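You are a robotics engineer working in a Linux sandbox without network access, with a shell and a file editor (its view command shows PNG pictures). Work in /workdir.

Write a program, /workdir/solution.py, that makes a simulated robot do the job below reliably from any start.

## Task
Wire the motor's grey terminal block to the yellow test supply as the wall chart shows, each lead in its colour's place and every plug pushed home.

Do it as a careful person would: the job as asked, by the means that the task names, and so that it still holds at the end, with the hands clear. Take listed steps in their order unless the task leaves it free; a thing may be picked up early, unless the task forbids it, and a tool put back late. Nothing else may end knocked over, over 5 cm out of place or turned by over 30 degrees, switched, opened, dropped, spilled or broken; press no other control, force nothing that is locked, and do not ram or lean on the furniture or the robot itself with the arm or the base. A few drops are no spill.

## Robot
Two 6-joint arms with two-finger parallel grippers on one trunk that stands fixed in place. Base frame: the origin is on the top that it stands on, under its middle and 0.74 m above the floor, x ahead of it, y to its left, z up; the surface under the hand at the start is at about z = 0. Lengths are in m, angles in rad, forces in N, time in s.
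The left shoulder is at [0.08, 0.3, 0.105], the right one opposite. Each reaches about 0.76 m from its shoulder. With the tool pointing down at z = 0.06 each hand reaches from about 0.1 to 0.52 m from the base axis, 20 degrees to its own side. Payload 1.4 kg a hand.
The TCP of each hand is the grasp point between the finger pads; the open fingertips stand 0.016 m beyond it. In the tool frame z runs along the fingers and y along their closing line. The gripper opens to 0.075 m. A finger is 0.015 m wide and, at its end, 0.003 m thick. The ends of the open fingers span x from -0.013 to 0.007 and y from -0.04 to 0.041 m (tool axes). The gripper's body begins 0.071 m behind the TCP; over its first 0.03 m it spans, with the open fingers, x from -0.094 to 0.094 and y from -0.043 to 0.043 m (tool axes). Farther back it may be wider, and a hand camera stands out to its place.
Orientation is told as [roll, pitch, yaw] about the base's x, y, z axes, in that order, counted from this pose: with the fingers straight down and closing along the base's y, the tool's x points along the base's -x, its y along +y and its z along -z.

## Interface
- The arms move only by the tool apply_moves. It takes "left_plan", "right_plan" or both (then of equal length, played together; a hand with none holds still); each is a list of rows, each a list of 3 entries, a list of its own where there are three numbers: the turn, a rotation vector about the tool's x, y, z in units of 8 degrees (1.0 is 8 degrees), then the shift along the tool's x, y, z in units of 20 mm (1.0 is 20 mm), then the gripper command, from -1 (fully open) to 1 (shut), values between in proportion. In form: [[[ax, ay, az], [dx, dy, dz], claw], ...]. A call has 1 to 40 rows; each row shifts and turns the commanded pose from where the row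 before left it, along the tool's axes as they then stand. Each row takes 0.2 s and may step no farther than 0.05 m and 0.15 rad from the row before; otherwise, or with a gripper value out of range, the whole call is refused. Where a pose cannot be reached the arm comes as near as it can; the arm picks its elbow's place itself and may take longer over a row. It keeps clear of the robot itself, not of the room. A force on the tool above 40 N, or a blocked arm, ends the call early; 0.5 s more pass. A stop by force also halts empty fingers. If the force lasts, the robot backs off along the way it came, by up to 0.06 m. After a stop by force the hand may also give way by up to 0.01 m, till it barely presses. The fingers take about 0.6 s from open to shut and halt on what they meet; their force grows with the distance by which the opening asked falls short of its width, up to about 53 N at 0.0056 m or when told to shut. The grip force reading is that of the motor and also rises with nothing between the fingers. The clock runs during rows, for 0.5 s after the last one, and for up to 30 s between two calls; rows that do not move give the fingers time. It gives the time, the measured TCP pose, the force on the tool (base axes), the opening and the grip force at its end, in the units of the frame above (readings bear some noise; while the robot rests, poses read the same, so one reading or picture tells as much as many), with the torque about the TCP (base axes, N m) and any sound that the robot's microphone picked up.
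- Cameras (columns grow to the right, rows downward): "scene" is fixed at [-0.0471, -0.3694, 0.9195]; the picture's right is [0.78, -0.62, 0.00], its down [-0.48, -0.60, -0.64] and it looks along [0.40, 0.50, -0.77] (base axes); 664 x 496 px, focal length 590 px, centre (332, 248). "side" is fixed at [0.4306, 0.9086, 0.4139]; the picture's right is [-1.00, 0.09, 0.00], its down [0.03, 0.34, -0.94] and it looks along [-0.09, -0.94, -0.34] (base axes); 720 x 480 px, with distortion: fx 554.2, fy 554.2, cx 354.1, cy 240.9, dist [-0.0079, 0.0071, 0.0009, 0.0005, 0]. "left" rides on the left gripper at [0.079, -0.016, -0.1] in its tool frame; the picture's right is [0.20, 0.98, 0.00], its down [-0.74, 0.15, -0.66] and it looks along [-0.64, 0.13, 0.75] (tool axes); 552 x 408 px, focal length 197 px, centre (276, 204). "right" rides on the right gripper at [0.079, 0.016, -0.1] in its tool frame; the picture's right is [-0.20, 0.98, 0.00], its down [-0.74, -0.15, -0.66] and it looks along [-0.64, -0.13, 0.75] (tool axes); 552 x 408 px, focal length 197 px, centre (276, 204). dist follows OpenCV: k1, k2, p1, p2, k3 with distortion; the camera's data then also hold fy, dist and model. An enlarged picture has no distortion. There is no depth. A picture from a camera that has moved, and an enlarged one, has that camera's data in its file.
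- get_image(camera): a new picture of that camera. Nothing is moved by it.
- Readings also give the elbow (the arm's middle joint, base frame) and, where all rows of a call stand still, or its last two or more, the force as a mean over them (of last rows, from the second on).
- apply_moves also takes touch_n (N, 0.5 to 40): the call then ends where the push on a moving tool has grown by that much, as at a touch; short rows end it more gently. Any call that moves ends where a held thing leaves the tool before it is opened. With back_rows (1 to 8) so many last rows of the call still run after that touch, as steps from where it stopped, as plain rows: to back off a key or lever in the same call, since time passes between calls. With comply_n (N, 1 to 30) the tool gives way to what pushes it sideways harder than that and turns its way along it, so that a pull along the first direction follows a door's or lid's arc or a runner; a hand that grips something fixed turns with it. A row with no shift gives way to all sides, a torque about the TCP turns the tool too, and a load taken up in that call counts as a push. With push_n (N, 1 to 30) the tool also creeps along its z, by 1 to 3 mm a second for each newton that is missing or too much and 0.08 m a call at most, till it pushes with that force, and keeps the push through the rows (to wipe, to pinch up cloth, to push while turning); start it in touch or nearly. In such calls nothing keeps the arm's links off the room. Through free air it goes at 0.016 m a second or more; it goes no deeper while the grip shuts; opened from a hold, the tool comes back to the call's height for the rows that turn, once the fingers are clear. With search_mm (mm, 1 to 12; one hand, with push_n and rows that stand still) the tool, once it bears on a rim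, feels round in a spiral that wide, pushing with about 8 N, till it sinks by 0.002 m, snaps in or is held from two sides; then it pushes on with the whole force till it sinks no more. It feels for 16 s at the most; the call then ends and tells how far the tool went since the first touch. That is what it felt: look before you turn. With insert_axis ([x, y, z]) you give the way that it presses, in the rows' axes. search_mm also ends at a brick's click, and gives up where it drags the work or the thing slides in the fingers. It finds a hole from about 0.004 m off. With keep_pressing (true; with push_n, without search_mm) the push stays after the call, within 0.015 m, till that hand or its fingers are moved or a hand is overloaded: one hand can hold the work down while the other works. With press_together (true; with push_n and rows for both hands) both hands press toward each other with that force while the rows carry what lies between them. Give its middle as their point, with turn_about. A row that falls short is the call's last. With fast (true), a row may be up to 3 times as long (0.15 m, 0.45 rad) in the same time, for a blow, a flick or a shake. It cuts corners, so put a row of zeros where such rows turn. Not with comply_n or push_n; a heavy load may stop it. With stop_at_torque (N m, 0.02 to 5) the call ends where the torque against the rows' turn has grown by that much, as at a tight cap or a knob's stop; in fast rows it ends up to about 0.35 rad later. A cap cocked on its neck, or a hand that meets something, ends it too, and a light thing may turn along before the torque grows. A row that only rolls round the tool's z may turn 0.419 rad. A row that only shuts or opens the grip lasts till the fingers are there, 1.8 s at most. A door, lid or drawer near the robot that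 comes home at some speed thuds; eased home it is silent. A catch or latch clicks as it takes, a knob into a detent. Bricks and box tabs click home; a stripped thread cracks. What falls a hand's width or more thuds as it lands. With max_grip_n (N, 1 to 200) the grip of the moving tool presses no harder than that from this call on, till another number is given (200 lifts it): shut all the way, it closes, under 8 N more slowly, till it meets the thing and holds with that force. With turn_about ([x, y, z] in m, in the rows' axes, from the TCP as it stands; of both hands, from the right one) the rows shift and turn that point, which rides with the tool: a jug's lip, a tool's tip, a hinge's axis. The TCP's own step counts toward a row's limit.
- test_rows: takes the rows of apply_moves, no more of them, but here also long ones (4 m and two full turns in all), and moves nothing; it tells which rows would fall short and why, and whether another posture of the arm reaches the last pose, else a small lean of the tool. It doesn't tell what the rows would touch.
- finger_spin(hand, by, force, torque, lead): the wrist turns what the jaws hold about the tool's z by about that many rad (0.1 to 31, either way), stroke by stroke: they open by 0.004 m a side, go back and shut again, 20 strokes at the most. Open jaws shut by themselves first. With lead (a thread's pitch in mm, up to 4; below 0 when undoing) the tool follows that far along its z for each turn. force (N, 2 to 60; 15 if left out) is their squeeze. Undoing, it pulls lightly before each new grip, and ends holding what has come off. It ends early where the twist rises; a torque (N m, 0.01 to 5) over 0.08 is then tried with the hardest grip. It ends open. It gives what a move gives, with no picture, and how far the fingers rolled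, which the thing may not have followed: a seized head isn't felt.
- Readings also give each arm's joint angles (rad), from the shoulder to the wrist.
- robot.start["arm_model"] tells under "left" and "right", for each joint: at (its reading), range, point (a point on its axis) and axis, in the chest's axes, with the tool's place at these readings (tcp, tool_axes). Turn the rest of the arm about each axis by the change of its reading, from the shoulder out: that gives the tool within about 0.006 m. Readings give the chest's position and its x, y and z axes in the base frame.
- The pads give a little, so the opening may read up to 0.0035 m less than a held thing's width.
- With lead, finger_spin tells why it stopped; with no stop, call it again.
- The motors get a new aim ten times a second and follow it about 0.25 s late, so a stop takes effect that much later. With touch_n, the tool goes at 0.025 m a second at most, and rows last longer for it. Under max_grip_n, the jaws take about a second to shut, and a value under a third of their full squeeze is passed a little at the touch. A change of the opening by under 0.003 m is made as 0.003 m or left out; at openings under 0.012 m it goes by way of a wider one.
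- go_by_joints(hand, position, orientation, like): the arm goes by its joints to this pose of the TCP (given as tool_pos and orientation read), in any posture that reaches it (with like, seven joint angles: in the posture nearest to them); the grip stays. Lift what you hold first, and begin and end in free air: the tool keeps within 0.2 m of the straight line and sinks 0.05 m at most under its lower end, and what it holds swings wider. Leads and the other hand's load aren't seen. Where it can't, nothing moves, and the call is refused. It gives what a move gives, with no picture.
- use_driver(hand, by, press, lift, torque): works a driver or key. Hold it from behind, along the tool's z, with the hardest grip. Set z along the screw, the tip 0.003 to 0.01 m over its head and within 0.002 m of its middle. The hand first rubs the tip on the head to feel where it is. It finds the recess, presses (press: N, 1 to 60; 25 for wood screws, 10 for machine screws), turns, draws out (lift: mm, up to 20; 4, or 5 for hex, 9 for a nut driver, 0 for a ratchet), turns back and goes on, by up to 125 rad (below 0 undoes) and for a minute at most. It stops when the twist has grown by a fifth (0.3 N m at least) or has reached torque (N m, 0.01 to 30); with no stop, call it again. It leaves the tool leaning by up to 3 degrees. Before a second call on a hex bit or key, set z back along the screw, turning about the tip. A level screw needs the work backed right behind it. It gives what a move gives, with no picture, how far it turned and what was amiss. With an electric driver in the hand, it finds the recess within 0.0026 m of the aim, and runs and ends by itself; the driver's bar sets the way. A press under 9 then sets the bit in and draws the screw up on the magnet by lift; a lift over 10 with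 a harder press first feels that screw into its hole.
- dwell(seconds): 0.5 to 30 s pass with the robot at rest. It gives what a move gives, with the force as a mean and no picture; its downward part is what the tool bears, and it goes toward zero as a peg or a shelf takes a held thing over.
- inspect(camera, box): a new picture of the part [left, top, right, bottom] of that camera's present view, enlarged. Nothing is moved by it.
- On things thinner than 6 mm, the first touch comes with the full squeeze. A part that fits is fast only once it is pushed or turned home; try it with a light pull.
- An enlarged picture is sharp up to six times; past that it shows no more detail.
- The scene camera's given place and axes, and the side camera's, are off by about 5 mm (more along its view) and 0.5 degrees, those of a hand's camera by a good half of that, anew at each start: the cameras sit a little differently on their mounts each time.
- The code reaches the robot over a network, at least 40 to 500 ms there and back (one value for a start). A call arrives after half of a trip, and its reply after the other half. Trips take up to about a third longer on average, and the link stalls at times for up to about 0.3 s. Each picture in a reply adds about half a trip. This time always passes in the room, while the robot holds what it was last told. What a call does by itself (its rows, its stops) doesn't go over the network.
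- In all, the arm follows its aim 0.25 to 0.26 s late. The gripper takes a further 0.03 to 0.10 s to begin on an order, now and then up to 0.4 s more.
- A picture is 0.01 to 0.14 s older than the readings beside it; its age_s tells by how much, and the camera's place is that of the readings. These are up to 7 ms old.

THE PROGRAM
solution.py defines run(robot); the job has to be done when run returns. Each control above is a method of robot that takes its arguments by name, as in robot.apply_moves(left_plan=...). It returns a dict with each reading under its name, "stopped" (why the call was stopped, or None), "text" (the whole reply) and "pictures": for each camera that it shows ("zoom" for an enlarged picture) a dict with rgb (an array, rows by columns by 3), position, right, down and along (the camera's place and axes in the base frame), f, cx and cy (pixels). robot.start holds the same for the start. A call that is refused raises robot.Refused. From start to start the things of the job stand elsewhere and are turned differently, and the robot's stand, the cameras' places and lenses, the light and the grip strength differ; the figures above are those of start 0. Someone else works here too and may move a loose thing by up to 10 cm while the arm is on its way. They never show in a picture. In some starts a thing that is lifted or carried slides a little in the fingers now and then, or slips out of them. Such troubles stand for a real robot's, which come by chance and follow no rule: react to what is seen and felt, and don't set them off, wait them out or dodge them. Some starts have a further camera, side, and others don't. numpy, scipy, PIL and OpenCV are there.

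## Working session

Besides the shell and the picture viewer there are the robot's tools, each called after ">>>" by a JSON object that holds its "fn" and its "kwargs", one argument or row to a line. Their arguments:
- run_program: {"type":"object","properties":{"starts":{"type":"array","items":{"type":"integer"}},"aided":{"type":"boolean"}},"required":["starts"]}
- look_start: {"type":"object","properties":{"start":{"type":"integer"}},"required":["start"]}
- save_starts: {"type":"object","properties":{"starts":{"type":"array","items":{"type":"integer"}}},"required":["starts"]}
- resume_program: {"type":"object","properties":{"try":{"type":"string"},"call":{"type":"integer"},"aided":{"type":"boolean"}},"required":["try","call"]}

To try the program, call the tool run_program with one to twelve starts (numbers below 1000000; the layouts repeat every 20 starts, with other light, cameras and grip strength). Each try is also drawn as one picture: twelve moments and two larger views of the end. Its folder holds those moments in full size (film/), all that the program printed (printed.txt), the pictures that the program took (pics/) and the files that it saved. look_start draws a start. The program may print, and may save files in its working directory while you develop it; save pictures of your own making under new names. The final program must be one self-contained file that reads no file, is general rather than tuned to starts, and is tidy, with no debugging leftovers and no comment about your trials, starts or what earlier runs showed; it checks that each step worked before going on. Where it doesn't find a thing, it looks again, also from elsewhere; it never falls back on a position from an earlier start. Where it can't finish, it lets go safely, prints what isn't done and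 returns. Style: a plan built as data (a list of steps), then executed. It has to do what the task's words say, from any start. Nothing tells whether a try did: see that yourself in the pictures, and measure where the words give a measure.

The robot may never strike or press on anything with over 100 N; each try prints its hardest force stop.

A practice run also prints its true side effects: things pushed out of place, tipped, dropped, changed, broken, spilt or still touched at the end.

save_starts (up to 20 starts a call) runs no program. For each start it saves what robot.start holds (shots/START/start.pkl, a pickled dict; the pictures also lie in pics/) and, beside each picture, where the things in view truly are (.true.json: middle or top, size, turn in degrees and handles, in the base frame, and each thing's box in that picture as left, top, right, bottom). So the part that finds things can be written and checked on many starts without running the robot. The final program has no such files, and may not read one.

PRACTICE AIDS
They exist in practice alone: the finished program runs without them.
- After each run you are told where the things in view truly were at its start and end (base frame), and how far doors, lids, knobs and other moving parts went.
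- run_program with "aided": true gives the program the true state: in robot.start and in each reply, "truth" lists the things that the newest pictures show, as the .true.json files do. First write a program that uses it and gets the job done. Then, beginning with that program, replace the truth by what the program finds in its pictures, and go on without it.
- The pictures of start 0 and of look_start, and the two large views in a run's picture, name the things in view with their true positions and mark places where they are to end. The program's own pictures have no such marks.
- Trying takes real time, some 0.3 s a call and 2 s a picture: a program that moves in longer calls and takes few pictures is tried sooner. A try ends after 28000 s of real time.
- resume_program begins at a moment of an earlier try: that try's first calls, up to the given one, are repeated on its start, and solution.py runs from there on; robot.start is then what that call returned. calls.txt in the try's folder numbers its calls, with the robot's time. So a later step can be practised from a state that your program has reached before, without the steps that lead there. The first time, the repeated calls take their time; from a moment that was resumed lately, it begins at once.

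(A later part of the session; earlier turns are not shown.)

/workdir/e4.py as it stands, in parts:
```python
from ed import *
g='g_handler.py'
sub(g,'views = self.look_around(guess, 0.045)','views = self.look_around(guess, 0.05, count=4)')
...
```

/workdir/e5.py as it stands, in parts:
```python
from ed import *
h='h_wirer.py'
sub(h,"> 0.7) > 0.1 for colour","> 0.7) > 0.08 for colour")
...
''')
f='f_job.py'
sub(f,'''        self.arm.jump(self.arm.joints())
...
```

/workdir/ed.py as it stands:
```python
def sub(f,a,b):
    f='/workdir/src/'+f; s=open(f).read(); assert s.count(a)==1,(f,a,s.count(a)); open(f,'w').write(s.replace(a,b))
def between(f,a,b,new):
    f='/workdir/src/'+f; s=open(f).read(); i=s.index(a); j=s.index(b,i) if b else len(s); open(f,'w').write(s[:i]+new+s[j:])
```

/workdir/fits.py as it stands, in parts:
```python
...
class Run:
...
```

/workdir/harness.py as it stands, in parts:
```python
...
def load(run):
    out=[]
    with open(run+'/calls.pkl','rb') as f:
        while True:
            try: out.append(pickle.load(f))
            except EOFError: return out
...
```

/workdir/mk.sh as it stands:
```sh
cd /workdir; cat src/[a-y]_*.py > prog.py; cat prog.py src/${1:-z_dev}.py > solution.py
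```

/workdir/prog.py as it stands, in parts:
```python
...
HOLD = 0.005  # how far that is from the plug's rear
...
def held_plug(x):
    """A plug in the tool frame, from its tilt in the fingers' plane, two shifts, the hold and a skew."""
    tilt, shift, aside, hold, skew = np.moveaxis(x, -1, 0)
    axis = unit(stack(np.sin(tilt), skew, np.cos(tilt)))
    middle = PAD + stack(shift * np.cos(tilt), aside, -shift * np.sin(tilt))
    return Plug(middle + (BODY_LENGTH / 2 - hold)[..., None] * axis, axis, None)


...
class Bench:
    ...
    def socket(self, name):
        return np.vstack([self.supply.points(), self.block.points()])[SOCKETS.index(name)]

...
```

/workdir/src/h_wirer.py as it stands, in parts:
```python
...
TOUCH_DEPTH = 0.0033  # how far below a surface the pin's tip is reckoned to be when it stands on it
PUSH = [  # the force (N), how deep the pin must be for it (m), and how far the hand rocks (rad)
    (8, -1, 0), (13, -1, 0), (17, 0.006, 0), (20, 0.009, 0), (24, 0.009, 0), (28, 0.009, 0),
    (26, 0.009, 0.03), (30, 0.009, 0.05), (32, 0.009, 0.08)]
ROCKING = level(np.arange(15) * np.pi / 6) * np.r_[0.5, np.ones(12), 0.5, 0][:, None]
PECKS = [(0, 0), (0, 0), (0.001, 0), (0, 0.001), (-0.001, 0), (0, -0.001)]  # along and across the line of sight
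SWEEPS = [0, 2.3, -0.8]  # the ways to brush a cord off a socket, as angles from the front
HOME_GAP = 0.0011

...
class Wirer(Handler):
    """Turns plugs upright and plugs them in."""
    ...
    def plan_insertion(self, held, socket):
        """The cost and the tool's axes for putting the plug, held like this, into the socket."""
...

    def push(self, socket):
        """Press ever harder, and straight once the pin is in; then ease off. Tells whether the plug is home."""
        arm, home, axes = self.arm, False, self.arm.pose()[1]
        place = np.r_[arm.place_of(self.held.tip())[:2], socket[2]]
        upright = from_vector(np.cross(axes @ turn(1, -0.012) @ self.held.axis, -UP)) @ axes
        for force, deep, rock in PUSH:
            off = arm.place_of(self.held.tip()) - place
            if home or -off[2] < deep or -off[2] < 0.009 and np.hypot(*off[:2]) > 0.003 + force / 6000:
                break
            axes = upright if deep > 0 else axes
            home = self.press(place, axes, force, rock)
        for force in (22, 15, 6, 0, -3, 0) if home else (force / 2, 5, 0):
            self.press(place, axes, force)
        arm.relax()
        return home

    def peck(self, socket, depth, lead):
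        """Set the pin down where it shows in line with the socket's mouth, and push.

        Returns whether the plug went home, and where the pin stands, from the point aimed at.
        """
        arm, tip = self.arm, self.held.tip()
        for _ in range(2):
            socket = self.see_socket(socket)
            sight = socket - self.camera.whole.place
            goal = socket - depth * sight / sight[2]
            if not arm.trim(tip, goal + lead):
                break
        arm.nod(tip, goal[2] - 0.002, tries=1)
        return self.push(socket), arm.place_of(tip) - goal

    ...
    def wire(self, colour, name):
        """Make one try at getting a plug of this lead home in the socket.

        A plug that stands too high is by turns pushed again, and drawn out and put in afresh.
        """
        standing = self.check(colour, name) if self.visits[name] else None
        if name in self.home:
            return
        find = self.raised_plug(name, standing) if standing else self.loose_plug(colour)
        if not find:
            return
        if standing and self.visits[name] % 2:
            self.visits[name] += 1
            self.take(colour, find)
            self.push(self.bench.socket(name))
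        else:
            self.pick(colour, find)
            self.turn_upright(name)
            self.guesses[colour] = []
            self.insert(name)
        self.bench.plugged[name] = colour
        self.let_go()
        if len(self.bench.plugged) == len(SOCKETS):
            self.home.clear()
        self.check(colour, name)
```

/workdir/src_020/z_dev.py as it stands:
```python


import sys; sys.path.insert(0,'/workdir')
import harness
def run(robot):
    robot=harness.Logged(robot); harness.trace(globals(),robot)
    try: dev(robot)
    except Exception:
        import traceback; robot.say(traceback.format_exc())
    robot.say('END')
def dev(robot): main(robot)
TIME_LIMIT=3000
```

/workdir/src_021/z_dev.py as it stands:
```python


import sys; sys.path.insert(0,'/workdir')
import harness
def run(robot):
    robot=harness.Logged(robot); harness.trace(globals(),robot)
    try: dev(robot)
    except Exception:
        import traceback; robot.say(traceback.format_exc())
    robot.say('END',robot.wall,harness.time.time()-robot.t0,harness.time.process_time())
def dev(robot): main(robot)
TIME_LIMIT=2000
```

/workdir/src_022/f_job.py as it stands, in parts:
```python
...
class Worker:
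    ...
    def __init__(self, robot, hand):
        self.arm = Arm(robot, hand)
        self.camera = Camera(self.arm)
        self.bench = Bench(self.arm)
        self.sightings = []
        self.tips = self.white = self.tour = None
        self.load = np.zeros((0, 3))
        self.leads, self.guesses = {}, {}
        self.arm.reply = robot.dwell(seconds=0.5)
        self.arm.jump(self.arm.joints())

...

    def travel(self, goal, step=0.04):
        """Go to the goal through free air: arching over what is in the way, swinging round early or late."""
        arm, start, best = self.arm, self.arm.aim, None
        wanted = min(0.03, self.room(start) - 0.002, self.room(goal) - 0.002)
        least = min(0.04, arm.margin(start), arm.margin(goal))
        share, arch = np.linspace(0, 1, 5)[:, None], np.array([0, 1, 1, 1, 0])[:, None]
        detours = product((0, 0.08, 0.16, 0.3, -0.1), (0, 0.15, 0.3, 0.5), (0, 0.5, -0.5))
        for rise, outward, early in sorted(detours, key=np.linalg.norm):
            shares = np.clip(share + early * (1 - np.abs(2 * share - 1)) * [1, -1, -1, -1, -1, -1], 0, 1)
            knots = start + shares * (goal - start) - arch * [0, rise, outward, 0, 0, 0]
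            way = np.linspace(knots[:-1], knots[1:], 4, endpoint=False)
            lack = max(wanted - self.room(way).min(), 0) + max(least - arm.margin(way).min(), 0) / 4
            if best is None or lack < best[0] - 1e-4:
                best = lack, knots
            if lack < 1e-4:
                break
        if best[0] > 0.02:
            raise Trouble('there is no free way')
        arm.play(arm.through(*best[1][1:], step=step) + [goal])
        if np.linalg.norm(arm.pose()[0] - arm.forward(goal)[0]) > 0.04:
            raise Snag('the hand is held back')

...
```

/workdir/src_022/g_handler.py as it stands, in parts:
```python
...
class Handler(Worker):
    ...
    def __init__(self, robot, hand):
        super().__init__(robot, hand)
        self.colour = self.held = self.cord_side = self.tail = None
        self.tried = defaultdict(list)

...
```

```bash
cd /workdir; python3 - <<'E'
from ed import *
sub('h_wirer.py','HOME_GAP = 0.0011','HOME_GAP = 0.0009')
sub('h_wirer.py','    def push(self, socket):','    def push(self, socket, steps):')
sub('h_wirer.py','        for force, deep, rock in PUSH:','        for force, deep, rock in steps:')
sub('h_wirer.py','return self.push(socket), arm','return self.push(socket, PUSH + FORCE), arm')
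sub('h_wirer.py','self.push(self.bench.socket(name))','self.push(self.bench.socket(name), PUSH)')
between('h_wirer.py','PUSH = [','ROCKING =','''# The steps of a push: the force (N), how deep the pin must be for it (m), and how far the hand rocks (rad).
PUSH = [(8, -1, 0), (13, -1, 0), (17, 0.006, 0), (20, 0.009, 0), (24, 0.009, 0)]
FIRM_PUSH = PUSH + [(28, 0.009, 0), (26, 0.009, 0.03), (30, 0.009, 0.05), (32, 0.009, 0.08)]
''')
sub('h_wirer.py','PUSH + FORCE','FIRM_PUSH')
sub('f_job.py','''        self.load = np.zeros((0, 3))
''','''        self.colour, self.load = None, np.zeros((0, 3))
''')
sub('f_job.py','def travel(self, goal, step=0.04):','def travel(self, goal):')
sub('f_job.py','step=step) + [goal])','step=0.02 if self.colour else 0.04) + [goal])')
sub('g_handler.py','self.colour = self.held = self.cord_side = self.tail = None','self.held = self.cord_side = self.tail = None')
E
grep -n "travel(.*step" src/*.py; bash mk.sh; cat > reach.py <<'E'
from fits import *
R=Run('runs/022_start40'); S=pickle.load(open('runs/022_start40/state.pkl','rb'))
class Rb:
    start=R.calls[0][2]
    def dwell(s,**k): return s.start
    def go_by_joints(s,**k): return s.start
w=Wirer(Rb(),'left'); w.cord_side=1
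for dx in (-0.05,0,0.05,0.1):
  for dy in (-0.15,-0.1,-0.05,0,0.05,0.15,0.25,0.35,0.45):
    w.bench.supply.pose,w.bench.block.pose=[p+[dx,dy,0,0] for p in S['rows'][:2]]
    o=[]
    for n in ('L','N','F1','B2','FR'):
        ok=[t for t in (8,12,16,20,24,28,32,36,40,44,48,52) if w.plan_insertion(held_plug(np.array([np.radians(t),0,0,HOLD,0])),w.bench.socket(n))[0]<np.inf]
        o.append('%s %s'%(n,'%2d-%2d'%(ok[0],ok[-1]) if ok else '-----'))
    print(dx,dy,' '.join(o))
E
python3 reach.py
```

```text
src/z_data.py:42:            w.travel(A.shifted(q,UP*0.07)); A.settle(q); A.play(A.line(q,-UP*0.02,step=0.004)+[A.shifted(q,-UP*0.02)])
-0.05 -0.15 L  8-52 N  8-52 F1 16-52 B2 40-52 FR 48-52
-0.05 -0.1 L  8-52 N  8-52 F1  8-52 B2 28-52 FR 36-52
-0.05 -0.05 L  8-52 N  8-52 F1  8-52 B2 20-52 FR 28-52
-0.05 0 L  8-52 N  8-52 F1  8-52 B2 12-52 FR 20-52
-0.05 0.05 L  8-52 N  8-52 F1  8-52 B2  8-52 FR  8-52
-0.05 0.15 L  8-52 N  8-52 F1  8-52 B2  8-52 FR  8-52
-0.05 0.25 L  8-52 N  8-52 F1  8-52 B2  8-52 FR  8-52
-0.05 0.35 L  8-52 N  8-52 F1  8-52 B2  8-52 FR  8-52
-0.05 0.45 L 24-52 N 16-52 F1  8-52 B2  8-52 FR  8-52
0 -0.15 L  8-52 N  8-52 F1 20-52 B2 44-52 FR 52-52
0 -0.1 L  8-52 N  8-52 F1 12-52 B2 36-52 FR 40-52
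0 -0.05 L  8-52 N  8-52 F1  8-52 B2 28-52 FR 32-52
0 0 L  8-52 N  8-52 F1  8-52 B2 16-52 FR 24-52
0 0.05 L  8-52 N  8-52 F1  8-52 B2  8-52 FR 16-52
0 0.15 L  8-52 N  8-52 F1  8-52 B2  8-52 FR  8-52
0 0.25 L  8-52 N  8-52 F1  8-52 B2  8-52 FR  8-52
0 0.35 L 16-52 N  8-52 F1  8-52 B2  8-52 FR  8-52
0 0.45 L 32-52 N 24-52 F1  8-52 B2  8-52 FR  8-52
0.05 -0.15 L  8-52 N  8-52 F1 28-52 B2 48-52 FR -----
0.05 -0.1 L  8-52 N  8-52 F1 20-52 B2 40-52 FR 48-52
0.05 -0.05 L  8-52 N  8-52 F1 12-52 B2 32-52 FR 40-52
0.05 0 L  8-52 N  8-52 F1  8-52 B2 24-52 FR 32-52
0.05 0.05 L  8-52 N  8-52 F1  8-52 B2 16-52 FR 24-52
0.05 0.15 L  8-52 N  8-52 F1  8-52 B2  8-52 FR  8-52
0.05 0.25 L  8-52 N  8-52 F1  8-52 B2  8-52 FR  8-52
0.05 0.35 L 20-52 N 16-52 F1  8-52 B2  8-52 FR  8-52
0.05 0.45 L 36-52 N 32-52 F1  8-52 B2  8-52 FR  8-52
0.1 -0.15 L 12-52 N 16-52 F1 36-52 B2 ----- FR -----
0.1 -0.1 L  8-52 N 12-52 F1 28-52 B2 48-52 FR -----
0.1 -0.05 L  8-52 N  8-52 F1 24-52 B2 40-52 FR 44-52
0.1 0 L  8-52 N  8-52 F1 16-52 B2 32-52 FR 40-52
0.1 0.05 L  8-52 N  8-52 F1 12-52 B2 24-52 FR 32-52
0.1 0.15 L  8-52 N  8-52 F1  8-52 B2 16-52 FR 20-52
0.1 0.25 L 16-52 N 12-52 F1  8-52 B2  8-52 FR  8-52
0.1 0.35 L 28-52 N 24-52 F1  8-52 B2  8-52 FR  8-52
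0.1 0.45 L 44-52 N 36-52 F1 16-52 B2  8-52 FR  8-52
```

```bash
cd /workdir; ls; cat src/z_dev.py; wc -l src/*.py prog.py solution.py
```

```text
__pycache__
an1.py
an2.py
an3.py
bias.py
calls.py
cmdq.py
cov.pkl
cov.py
cov2.py
ds.py
e1.py
e2.py
e3.py
e4.py
e5.py
ease.py
ed.py
fh.py
fits.py
g.sh
harness.py
held.pkl
heldfit.pkl
heldset.py
land.py
last.py
lib.py
mk.sh
mock.py
mont.py
nog.py
obs0.pkl
obs1.pkl
obs3.pkl
old_prog.py
pecks.pkl
pecks.py
pics
pinch.py
pk2.py
pk3.py
prog.py
pushes.py
pv.py
reach.py
res_cfg.py
rp.py
runs
shots
solution.py
src
src_020
src_021
src_022
stand.py
stand022.pkl
start0
summ.py
t1.py
t10.py
t11.py
t12.py
t13.py
t14.py
t15.py
t16.py
t17.py
t18.py
t2.py
t20.py
t21.py
t22.py
t23.py
t3.py
t4.py
t5.py
t6.py
t7.py
t8.py
t9.py
tcal.py
tgr.py
th.py
th2.py
th3.py
tilts.py
tpi.py
tpi2.py
ts.py
v


import sys; sys.path.insert(0,'/workdir')
import harness
main=run
def run(robot):
    robot=harness.Logged(robot); harness.trace(globals(),robot)
    try: dev(robot)
    except Exception:
        import traceback; robot.say(traceback.format_exc())
    robot.say('END',robot.wall,harness.time.time()-robot.t0,harness.time.process_time())
def dev(robot): main(robot)
TIME_LIMIT=2600
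   106 src/a_head.py
   249 src/b_arm.py
   133 src/c_view.py
   282 src/d_plug.py
   133 src/e_bench.py
   308 src/f_job.py
   333 src/g_handler.py
   348 src/h_wirer.py
    57 src/i_plan.py
    48 src/z_data.py
    13 src/z_dev.py
    18 src/z_res.py
    23 src/z_self.py
  1949 prog.py
  1962 solution.py
  5962 total
```

```bash
cd /workdir; cat src/i_plan.py src/h_wirer.py
```

```text
# ---------------------------------------------------------------------------- the job

PREPARATION = [Wirer.find_sockets, Wirer.calibrate, Wirer.find_racks]
WIRING = [  # the chart, in an order that leaves no cord lying across a socket that is still to be used
    ('black', 'F2'), ('black', 'B1'), ('green', 'E'), ('blue', 'N'),
    ('brown', 'F1'), ('brown', 'L'), ('blue', 'B2'), ('green', 'FR'),
]
TRIES, TIME_LIMIT = 16, 7000


def prepare(robot):
    """Park the idle arm, and get the working arm to know the bench; None if it cannot."""
    idle = Arm(robot, 'right')
    idle.jump(rest_pose(idle, 0.7))
    for _ in range(3):
        try:
            wirer = Wirer(robot, 'left')
            for step in PREPARATION:
                step(wirer)
            return wirer
        except Exception as trouble:
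            print(f'Getting to know the bench: {trouble}')
    return None


def execute(wirer, steps):
    """Do the steps; one that fails four times waits for the others. Returns the sockets whose plugs are home.

    All plugs are looked at again when the last one is in, and whenever one is heard to pop out.
    """
    tries = Counter()
    while wirer.arm.reply['t'] < TIME_LIMIT:
        waiting = [(colour, name) for colour, name in steps if name not in wirer.home and tries[name] < TRIES]
        if not waiting:
            break
        colour, name = min(waiting, key=lambda step: tries[step[1]] // 4)
        try:
            wirer.wire(colour, name)
        except Exception as trouble:
            print(f'The {colour} lead to {name}: {trouble}')
            wirer.recover(isinstance(trouble, Snag))
        tries[name] = 0 if name in wirer.home else tries[name] + 1
        if wirer.arm.heard.pop('pop', 0):
            wirer.home.clear()
    with suppress(Trouble, wirer.arm.robot.Refused):
        wirer.withdraw()
    return wirer.home


def run(robot):
    wirer = prepare(robot)
    home = execute(wirer, WIRING) if wirer else set()
    for colour, name in WIRING:
        if name not in home:
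            print(f'Not done: the {colour} lead is not home in {name}.')


# ---------------------------------------------------------------------------- plugging in

PIVOT_HEIGHT = 0.009
TOUCH_DEPTH = 0.0033  # how far below a surface the pin's tip is reckoned to be when it stands on it
# The steps of a push: the force (N), how deep the pin must be for it (m), and how far the hand rocks (rad).
PUSH = [(8, -1, 0), (13, -1, 0), (17, 0.006, 0), (20, 0.009, 0), (24, 0.009, 0)]
FIRM_PUSH = PUSH + [(28, 0.009, 0), (26, 0.009, 0.03), (30, 0.009, 0.05), (32, 0.009, 0.08)]
ROCKING = level(np.arange(15) * np.pi / 6) * np.r_[0.5, np.ones(12), 0.5, 0][:, None]
PECKS = [(0, 0), (0, 0), (0.001, 0), (0, 0.001), (-0.001, 0), (0, -0.001)]  # along and across the line of sight
SWEEPS = [0, 2.3, -0.8]  # the ways to brush a cord off a socket, as angles from the front
HOME_GAP = 0.0009


def upright_axes(axis, roll):
    """The tool's axes with which an axis in the tool points straight down, for each roll."""
    hung = HANG @ axis
    return turn(2, roll) @ from_vector(unit(np.cross(hung, -UP) + 1e-12) * np.arccos(-hung[2])) @ HANG


def tilt_of(held):
    return np.arctan2(held.axis[0], held.axis[2])


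class Wirer(Handler):
    """Turns plugs upright and plugs them in."""

    def __init__(self, robot, hand):
        super().__init__(robot, hand)
        self.held_views = []
        self.visits, self.home = Counter(), set()

    def see_held(self, box, tilts, least, fresh=False):
        """Measure how the plug sits in the fingers, from this view and the earlier ones."""
        self.check_grip()
        view = self.camera.take(box).moved(*self.camera.mount())
        self.held_views = ([] if fresh else self.held_views[-2:]) + [view]
        masks = [paint(view, self.white, 2.5 * view.scale(PAD))[self.colour] for view in self.held_views]
        held, quality = fit_held(self.held_views, masks, np.radians(tilts))
        if quality > least:
            self.take_hold(held)
        return quality > least

    def pivot_path(self, contact, inward, side, leans, slants):
        """The joints that bring the pin to the contact, right the plug about it, and then the tool."""
        lean = np.interp((0, 0, 0, 0, 0.1, 0.35, 0.6, 0.85, 1), (0, 1), leans)[:, None]
        slant = np.interp((0, 0, 0.22, 0.47, 0.72, 0.9, 1, 1, 1), (0, 1), slants)[:, None]
        x, z = side * (np.cos(lean) * inward - np.sin(lean) * UP), -np.cos(lean) * UP - np.sin(lean) * inward
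        axes = stack(x, np.cross(z, x), z)
        pads = contact - np.linalg.norm(self.held.tip() - PAD) * (np.sin(slant) * inward - np.cos(slant) * UP)
        pads[0] -= 0.012 * inward
        return self.arm.inverse(pads - apply(axes, PAD), axes)

    def plan_pivot(self, target):
        """The best path on any rack that turns the plug in the fingers to the target tilt."""
        arm, tilt, best = self.arm, tilt_of(self.held), None
        side, sweep = (1 if tilt > target else -1), abs(tilt - target)
        firsts = [slant for slant in np.radians([45, 35, 54, 62, 25, 72]) if abs(side * tilt - slant) < 0.95]
        for rack, facing, along, (worse, first), last in product(
                self.bench.racks, (-1, 1), np.arange(-0.06, 0.061, 0.01), enumerate(firsts[:4]), np.radians([12, 24])):
            first = min(first, last + sweep)
            inward = facing * level(rack.pose[3] + np.pi / 2)
            contact = np.r_[rack.pose[:2], PIVOT_HEIGHT] + along * level(rack.pose[3]) - (RACK_WIDTH / 2 + PIN_RADIUS) * inward
            path = self.pivot_path(contact, inward, side, (side * tilt - first, side * target - last), (first, last))
            margin = arm.margin(path).min()
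            if margin < 0.05 or not rack.proven:
                continue
            outline = arm.outline(path, 0.013)
            room = min(self.bench.clearance(outline).min(), outline[..., 2].min() - 0.008)
            ground = contact - np.outer(np.arange(-0.01, 0.05, 0.01), inward)
            cost = (10 * max(0.2 - margin, 0) + 100 * max(0.02 - room, 0) + 3 * max(1.1 - path[:, 2].min(), 0)
                    + 0.3 * worse + 50 * self.tension(contact)
                    + 2 * self.crowding(ground, self.colour, 0.03).max() + 2 * np.linalg.norm(contact - arm.place_of(PAD)))
            if room > 0.004 and (best is None or cost < best[0]):
                best = cost, path, contact, inward
        if best is None:
            raise Trouble('no rack can be reached to turn the plug on')
        return best[1:]

    def loosen(self):
        """Ease the grip so far that the plug can turn in it."""
        for _ in range(3):
            self.arm.grip(0, 6)
            if self.arm.reading('gripper_force') < 13:
                return
            self.arm.grip(0)

    def pivot(self, target):
        """Lean the pin on a rack with a light grip, so that the plug turns in the fingers."""
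        arm, lever = self.arm, np.linalg.norm(self.held.tip() - PAD)
        path, contact, inward = self.plan_pivot(target)
        places, axes = arm.forward(path)
        gaps = (contact - places - axes @ PAD) @ inward
        self.approach(path[0], 0.06 * UP)
        self.loosen()
        force = lift = 0.0
        for count in range(len(path) + 1):
            before, after = np.minimum((count, count + 1), len(path) - 1)
            pad, rates = arm.place_of(PAD), inward @ arm.jacobian(path[after], PAD)
            gap = (contact - pad) @ inward
            lack = 0.8 * (gap - gaps[before]) / (rates @ (rates / STIFFNESS))
            force = np.clip(force + lack + 2 * (count == 1), 0, 8 * (count > 0))
            height = PIVOT_HEIGHT + np.sqrt(lever ** 2 - np.clip(gap, 0, gaps[1]) ** 2)
            lift = np.clip(lift + 0.5 * (height - pad[2]), -0.012, 0.008)
            goal = arm.shifted(path[after], lift * UP)
            arm.glide([goal + share * (path[before] - path[after]) for share in (2 / 3, 1 / 3, 0)], force * rates)
        arm.relax()
        arm.grip(0)
        self.take_hold(held_plug(np.array([target, 0, 0, HOLD, 0])))
        arm.glide(arm.line(arm.joints(), 0.005 * UP - 0.015 * inward))
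        self.rise(0.1)

    def plan_insertion(self, held, socket):
        """The cost and the tool's axes for putting the plug, held like this, into the socket."""
        arm = self.arm
        axes = upright_axes(held.axis, np.radians(np.arange(0, 360, 5)))
        hover, touch, home = (arm.inverse(socket + height * UP - apply(axes, held.tip()), axes)
                              for height in (0.02, 0, -PIN_LENGTH))
        margin = np.min([arm.margin(q) for q in (hover, touch, home)], 0)
        room = self.bench.clearance(arm.outline(home, 0.026))
        cord = self.cord_side * axes[:, :, 1] @ self.bench.front()
        rim = socket + DISC_RADIUS * level(np.arange(8) * np.pi / 4) + 0.002 * UP
        cost = (1 - cord + 15 * np.maximum(0.15 - margin, 0) + 100 * np.maximum(0.01 - room, 0)
                + 8 * np.maximum(1.25 - touch[:, 2], 0) + 3 * self.bench.hides(self.camera.pose(touch)[0][:, None], rim).mean(1))
        cost[(margin < 0.04) | (room < 0.003) | (touch[:, 2] < 1.0)] = np.inf
        return cost.min(), axes[np.argmin(cost)]

    def turn_upright(self, name):
        """Turn the plug in the fingers until the socket can be reached with it upright."""
        socket = self.bench.socket(name)
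        targets = np.radians([16, 20, 24, 28, 32, 36])
        costs = [np.mean([self.plan_insertion(held_plug(np.array([target + off, 0, 0, HOLD, 0])), socket)[0]
                          for off in (-0.06, 0.06)]) + 4 * target for target in targets]
        for tries_left in (3, 2, 1, 0):
            for again in (False, True):
                if again:
                    yaw = self.arm.aim[0] + 0.2 * np.sign(heading(socket - self.arm.base) - self.arm.aim[0])
                    self.travel(self.arm.inverse(self.arm.base + 0.25 * level(yaw) + 0.15 * UP,
                                                 turn(2, yaw) @ turn(1, -0.3) @ HANG))
                if self.see_held(HAND_BOX, np.arange(-120, 121, 4), 0.4, fresh=True) or tries_left == 3:
                    break
            else:
                raise Trouble('the plug is not seen in the fingers')
            if 0.08 < tilt_of(self.held) < 0.72 and self.plan_insertion(self.held, socket)[0] < np.inf:
                return
            if tries_left:
                self.pivot(targets[np.argmin(costs) if tilt_of(self.held) > -0.6 else 0])
        raise Trouble('the plug does not turn upright')

    def see_socket(self, socket):
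        """Where the socket shows from here; where it was known to be if it is hidden."""
        seen, quality = fit_socket(self.camera.zoom(socket, 0.02), socket, 0.006)
        return seen if quality > 0.3 else socket

    def see_pin(self, fresh=False):
        tilts = np.degrees(tilt_of(self.held)) + np.arange(-24, 25, 3)
        return self.see_held(HELD_BOX, tilts, 0.5, fresh)

    def hover(self, socket):
        """Settle with the pin above the socket."""
        arm = self.arm
        cost, axes = self.plan_insertion(self.held, socket)
        if cost == np.inf or not 0 < tilt_of(self.held) < 0.8:
            raise Trouble('the socket cannot be reached with the plug held like this')
        q = arm.inverse(socket - axes @ self.held.tip(), axes)
        q[1] += 0.02 / arm.jacobian(q, self.held.tip())[2, 1]
        if np.abs(q - arm.aim).max() > 0.3:
            self.approach(q, 0.015 * UP + 0.07 * self.bench.front())
        arm.settle(q)

    def line_up(self, socket):
        """Bring the pin above the socket by eye; returns where the socket shows."""
        for fresh in (True, False):
            self.hover(socket)
            if not self.see_pin(fresh):
                raise Trouble('the plug is not seen in the fingers')
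            socket = self.see_socket(socket)
        return socket

    def covered(self, socket, colours):
        """Whether a cord of one of these colours runs across the socket."""
        view = self.camera.zoom(socket, 0.02)
        masks = paint(view, self.white, view.scale(socket))
        ring = view.project(socket + (DISC_RADIUS + 0.0025) * level(np.arange(72) * np.pi / 36))
        return any(np.mean(sample(masks[colour], ring) > 0.7) > 0.08 for colour in colours)

    def sweep(self, socket, angle):
        """Draw the pin closely past the socket's mouth, to brush off a cord that lies there."""
        arm, tip, way = self.arm, self.held.tip(), turn(2, angle) @ self.bench.front()
        start = socket - 0.015 * way + 0.004 * np.cross(UP, way)
        arm.nod(tip, socket[2] + 0.015)
        arm.glide(arm.line(arm.joints(), (start - arm.place_of(tip)) * [1, 1, 0] + 0.001 * UP))
        for _ in range(3):
            arm.nod(tip, socket[2] - TOUCH_DEPTH + 0.0015)
            arm.glide(arm.line(arm.joints(), 0.016 * way, step=0.008))
        self.rise(arm.place_of(PAD)[2] + 0.025)

    def press(self, place, axes, force, rock=0.0):
        """Press down along the pin, which stands at this place; tells whether the plug snapped home."""
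        arm, tip, snaps = self.arm, self.held.tip(), self.arm.heard['snap']
        axes = from_vector(rock * ROCKING if rock else ROCKING[-1:]) @ axes
        q = arm.inverse(np.r_[place[:2], arm.place_of(tip)[2]] - axes @ tip, axes)
        goals = q - force * arm.jacobian(q[-1], tip)[2] / STIFFNESS
        with suppress(Trouble):
            arm.play(arm.through(*goals, step=0.008) + [goals[-1]])
        self.check_grip()
        return arm.heard['snap'] > snaps

    def push(self, socket, steps):
        """Press ever harder, and straight once the pin is in; then ease off. Tells whether the plug is home."""
        arm, home, axes = self.arm, False, self.arm.pose()[1]
        place = np.r_[arm.place_of(self.held.tip())[:2], socket[2]]
        upright = from_vector(np.cross(axes @ turn(1, -0.012) @ self.held.axis, -UP)) @ axes
        for force, deep, rock in steps:
            off = arm.place_of(self.held.tip()) - place
            if home or -off[2] < deep or -off[2] < 0.009 and np.hypot(*off[:2]) > 0.003 + force / 6000:
                break
            axes = upright if deep > 0 else axes
            home = self.press(place, axes, force, rock)
        for force in (22, 15, 6, 0, -3, 0) if home else (force / 2, 5, 0):
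            self.press(place, axes, force)
        arm.relax()
        return home

    def peck(self, socket, depth, lead):
        """Set the pin down where it shows in line with the socket's mouth, and push.

        Returns whether the plug went home, and where the pin stands, from the point aimed at.
        """
        arm, tip = self.arm, self.held.tip()
        for _ in range(2):
            socket = self.see_socket(socket)
            sight = socket - self.camera.whole.place
            goal = socket - depth * sight / sight[2]
            if not arm.trim(tip, goal + lead):
                break
        arm.nod(tip, goal[2] - 0.002, tries=1)
        return self.push(socket, FIRM_PUSH), arm.place_of(tip) - goal

    def seek(self, socket):
        """Peck for the socket's mouth, learning from each miss; tells whether the plug went home."""
        arm, depth, drift = self.arm, TOUCH_DEPTH, 0 * UP
        arm.trim(self.held.tip(), socket, within=0.001)
        axes = turn(2, heading(socket - self.camera.whole.place))
        for count, aside in enumerate(PECKS):
            arm.nod(self.held.tip(), socket[2] + 0.007)
            self.see_pin(fresh=count > 0)
            lead = axes[:, :2] @ aside - drift
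            home, off = self.peck(socket, depth, lead)
            if home or off[2] < -0.006:
                return home
            depth = np.clip(depth + 0.0005 - off[2], 0.0015, 0.0065)
            drift += ((off - lead).clip(-0.002, 0.002) * [1, 1, 0] - drift) / (count + 1.4)
        return False

    def insert(self, name):
        """Guide the upright plug into the socket and push it home.

        The lead's own cord mostly hangs clear; it is brushed aside only if the socket has resisted before.
        """
        socket, misses = self.bench.socket(name), 0
        sweeps = list(np.roll(SWEEPS, -(self.visits[name] // 3)))
        colours = [colour for colour in COLOURS if colour != self.colour or self.visits[name]]
        self.visits[name] += 1
        while misses < 2:
            socket = self.line_up(socket)
            if sweeps and self.covered(socket, colours):
                self.sweep(socket, sweeps.pop(0))
            elif self.seek(socket):
                return
            else:
                misses += 1
                self.rise(socket[2] + PIN_LENGTH + BODY_LENGTH + 0.015)
                if sweeps and misses < 2:
                    self.sweep(socket, sweeps.pop(0))
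        raise Trouble('the plug does not go into the socket')

    def see_standing(self, colour, socket, spread):
        """The plug that stands in the socket, from two views so far apart; None if there is none."""
        views, sights = [], []
        self.arm.grip(0)
        for aside in (-spread, spread):
            sight = unit(aside * level(self.bench.block.pose[3]) - self.bench.front() - UP)
            sight = self.look_at(socket + BODY_LENGTH * UP, 0.17, sight, unlike=sights)
            sights += [] if sight is None else [sight]
            views.append(self.camera.zoom(socket + BODY_LENGTH / 2 * UP, 0.035))
        masks = [paint(view, self.white, view.scale(socket))[colour] for view in views]
        plug, quality = fit_standing(views, masks, socket)
        return plug if quality > 0.5 else None

    def check(self, colour, name):
        """Note whether a plug stands in the socket, and whether it is home. Returns it, or None."""
        socket, plug = self.bench.socket(name), None
        self.bench.plugged[name] = colour
        for spread in (0.5, 0.9):
            plug = self.see_standing(colour, socket, spread) or plug
            if plug and plug.along(BODY_LENGTH)[2] < socket[2] + HOME_GAP:
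                self.home.add(name)
                break
        if not plug:
            del self.bench.plugged[name]
            self.guesses[colour].append(socket + 0.02 * UP)
        return plug

    def loose_plug(self, colour):
        """A loose plug of this lead that can be taken; or None, after moving the lead to make it so."""
        finds = self.find_plugs(colour, 2)
        if not finds or self.trouble_with(colour, finds[0]) > 2 * EASY:
            self.survey()
            finds = self.find_plugs(colour, 4)
        if finds and self.trouble_with(colour, finds[0]) < np.inf:
            return finds[0]
        return self.fetch(colour, finds)

    def raised_plug(self, name, plug):
        """The plug that stands too high in this socket, with its grasp."""
        del self.bench.plugged[name]
        grasp = self.plan_grasp(plug, np.zeros((0, 3)), HOLD)
        if not grasp:
            raise Trouble('the raised plug cannot be taken')
        return Find(plug, grasp, None, False)

    def wire(self, colour, name):
        """Make one try at getting a plug of this lead home in the socket.

        A plug that stands too high is by turns pushed again, and drawn out and put in afresh.
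        """
        standing = self.check(colour, name) if self.visits[name] else None
        if name in self.home:
            return
        find = self.raised_plug(name, standing) if standing else self.loose_plug(colour)
        if not find:
            return
        if standing and self.visits[name] % 2:
            self.visits[name] += 1
            self.take(colour, find)
            self.push(self.bench.socket(name), PUSH)
        else:
            self.pick(colour, find)
            self.turn_upright(name)
            self.guesses[colour] = []
            self.insert(name)
        self.bench.plugged[name] = colour
        self.let_go()
        if len(self.bench.plugged) == len(SOCKETS):
            self.home.clear()
        self.check(colour, name)
```

```bash
cd /workdir; sed -i 's/^TIME_LIMIT=2600/TIME_LIMIT=3400/' src/z_dev.py; bash mk.sh; tail -3 solution.py; cat harness.py | head -120
```

```text
    robot.say('END',robot.wall,harness.time.time()-robot.t0,harness.time.process_time())
def dev(robot): main(robot)
TIME_LIMIT=3400
"""dev only: log every call, replay logs"""
import pickle, time, glob, json, os, sys, traceback
import numpy as np
np.set_printoptions(precision=4,suppress=True,linewidth=170)
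class Logged:
    def __init__(s,robot):
        s._r=robot; s.start=robot.start; s.Refused=robot.Refused; s._f=open('calls.pkl','wb'); s.n=0; s.t=robot.start['t']; s.truth={}
        s.txt=open('dev.txt','w'); pickle.dump(('start',{},robot.start),s._f); s.pics=0; s.last=robot.start; s.wall={}; s.t0=time.time()
    def say(s,*a): print('[%d t%.0f p%d]'%(s.n,s.t,s.pics),*a,file=s.txt,flush=True)
    def __getattr__(s,name):
        def call(**kw):
            s.n+=1
            t0=time.time()
            try: r=getattr(s._r,name)(**kw); s.wall[name]=s.wall.get(name,0)+time.time()-t0
            except s.Refused as e:
                s.say('REFUSED',name,e); raise
            s.t=r.get('t',s.t); slim=dict(r); s.last=r
            if r.get('pictures') and name=='get_image': slim['pictures']={}
            elif r.get('pictures'):
                slim['pictures']={k:{a:b for a,b in v.items() if a!='rgb'} for k,v in r['pictures'].items()}; s.pics+=1
            pickle.dump((name,kw,slim),s._f); s._f.flush()
            extra=[l for l in r.get('text','').split('\n') if l and not l.startswith(('stops so far','t:','left_','right_','chest','left joints','right joints'))]
            if extra and name not in('inspect','get_image'): s.say('  !',name,extra)
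            return r
        return call
def load(run):
    out=[]
    with open(run+'/calls.pkl','rb') as f:
        while True:
            try: out.append(pickle.load(f))
            except EOFError: return out
def pic_files(run,calls):
    fs=sorted(glob.glob(run+'/pics/*_zoom.png'),key=lambda p:int(os.path.basename(p).split('_')[0]))
    n=sum(c[0]=='inspect' for c in calls)
    return fs[len(fs)-n:]
class Replay:
    class Refused(Exception): pass
    def __init__(s,run):
        s.calls=load(run); s.start=s.calls[0][2]; s.n=0; s.files=pic_files(run,s.calls); s.pics=0; s.t=0
    def say(s,*a): print('[%d t%.0f p%d]'%(s.n,s.t,s.pics),*a)
    def __getattr__(s,name):
        def call(**kw):
            import cv2
            s.n+=1; nm,k,r=s.calls[s.n]; assert nm==name,(s.n,nm,name)
            if name=='inspect':
                r=dict(r); r['pictures']={'zoom':dict(r['pictures']['zoom'],rgb=cv2.imread(s.files[s.pics])[...,::-1].copy())}; s.pics+=1
            s.t=r.get('t',s.t); s.last=r
            return r
        return call
def brief(v):
    n=type(v).__name__
    if n=='Plug':
        if v.boss is None: return 'Held(a%.1f rear%s tip%s)'%(np.degrees(np.arctan2(v.axis[0],v.axis[2])),(v.along(0)*1e3).round(1),(v.tip()*1e3).round(1))
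        return 'Plug(%s ax%s boss%s)'%((v.middle*1e3).round(0),v.axis.round(2),v.boss.round(1))
    if n=='Grasp': return 'Grasp(c%.2f o%.3f t%.0f)'%(v.cost,v.opening,np.degrees(v.tilt))
    if n=='Find': return 'Find(%s %s%s)'%(brief(v.plug),brief(v.grasp),' CROSSED'*int(v.crossed))
    if n=='View': return 'V%s'%getattr(v,'no','')
    if isinstance(v,(tuple,list)): return '('+' '.join(brief(x) for x in v[:5])+')'
    if isinstance(v,np.ndarray): return str(v.round(4)) if v.size<=6 else '.'
    if isinstance(v,float): return '%.4g'%v
    if isinstance(v,dict): return '.'
    return str(v)
def trace(G,robot):
    """log calls of the program's main functions; keep what the fits saw in fits.pkl"""
    depth=[0]; fits=open('fits.pkl','wb') if isinstance(robot,Logged) else None
    def wrap(owner,name,method,enter=False):
        get=owner.get if isinstance(owner,dict) else lambda n:getattr(owner,n,None)
        f=get(name)
        if f is None: return
        def g(*a,**k):
            b=a[1:] if method else a
            quiet=name=='fit_plug' and len(a[0])<2
            if enter: robot.say(' '*depth[0]+'>',name,brief(b))
            depth[0]+=1
            try: r=f(*a,**k)
            except G['Trouble'] as e:
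                if not getattr(e,'told',0): robot.say(' '*depth[0]+'TROUBLE in',name,e); e.told=1
                raise
            except Exception as e:
                if not getattr(e,'told',0): robot.say('TROUBLE BUG',name,repr(e),traceback.format_exc()); e.told=1
                raise
            finally: depth[0]-=1
            if quiet: return r
            extra=''
            if name in('trim','nod'): extra='at %s'%((a[0].place_of(a[1])-(a[2] if name=='trim' else [0,0,a[2]]))*1e3).round(1); b=()
            if name=='press': extra='tip %s F %s'%(((a[0].arm.place_of(a[0].held.tip())-a[1])*1e3).round(1),a[0].arm.reading('ft_force')); b=a[3:]
            if name=='settle': extra='bias %s off %s'%((a[0].bias*1e3).round(),((a[0].aim-a[1])*1e3).round()); b=()
            if name=='fit_standing': extra='GAP %.1f %.2f'%(1e3*(r[0].along(0.031)[2]-a[2][2]),r[1])
            if name=='loosen': extra=a[0].arm.reading('gripper_force')
            if name=='plan_pivot': r0=r; extra='at %s in %s'%(r[1][:2].round(2),r[2][:2].round()); robot.say(' '*depth[0]+name,extra); return r
            if not enter or r is not None and name!='survey': robot.say(' '*depth[0]+name,'' if enter else brief(b),'->',brief(r),extra)
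            if name=='survey': robot.say({c:(np.array(v)[:4,:2]*1e3).round().astype(int).tolist() if v else [] for c,v in a[0].guesses.items()})
            if name=='insert': robot.say('DONE',b[0])
            if name=='find_racks': robot.say([x.pose for x in a[0].bench.rows()],a[0].arm.errors,a[0].camera.errors)
            if fits and name in('fit_plug','refit_plug','fit_held','fit_socket'):
                vs=a[0] if isinstance(a[0],list) else [a[0]]
                r0=r[0] if name=='fit_socket' else (r[0].middle,r[0].axis,r[0].boss)
                pickle.dump((name,[(v.no,v.place,v.axes) for v in vs],r0,r[1]),fits); fits.flush()
            return r
        if isinstance(owner,dict): owner[name]=g
        else: setattr(owner,name,g)
    take=G['Camera'].take
    def take2(s,box):
        v=take(s,box); v.no=robot.pics-1; return v
    G['Camera'].take=take2
    for n in('fit_plug','refit_plug','fit_held','fit_socket','fit_standing'): wrap(G,n,False)
    for n in('trim','nod','settle'): wrap(G['Arm'],n,True)
    for n in('press','close_on','loosen','plan_pivot','covered','raised_plug'): wrap(G['Wirer'],n,True)
    for n in('seek','withdraw','find_sockets','find_row','calibrate','find_racks','survey','examine','pick','pivot','turn_upright','insert','fetch','plan_pinch','lay_down','check','sweep','recover','wire','peck'): wrap(G['Wirer'],n,True,True)
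    G['PREPARATION'][:]=[getattr(G['Wirer'],f.__name__) for f in G['PREPARATION']]
```

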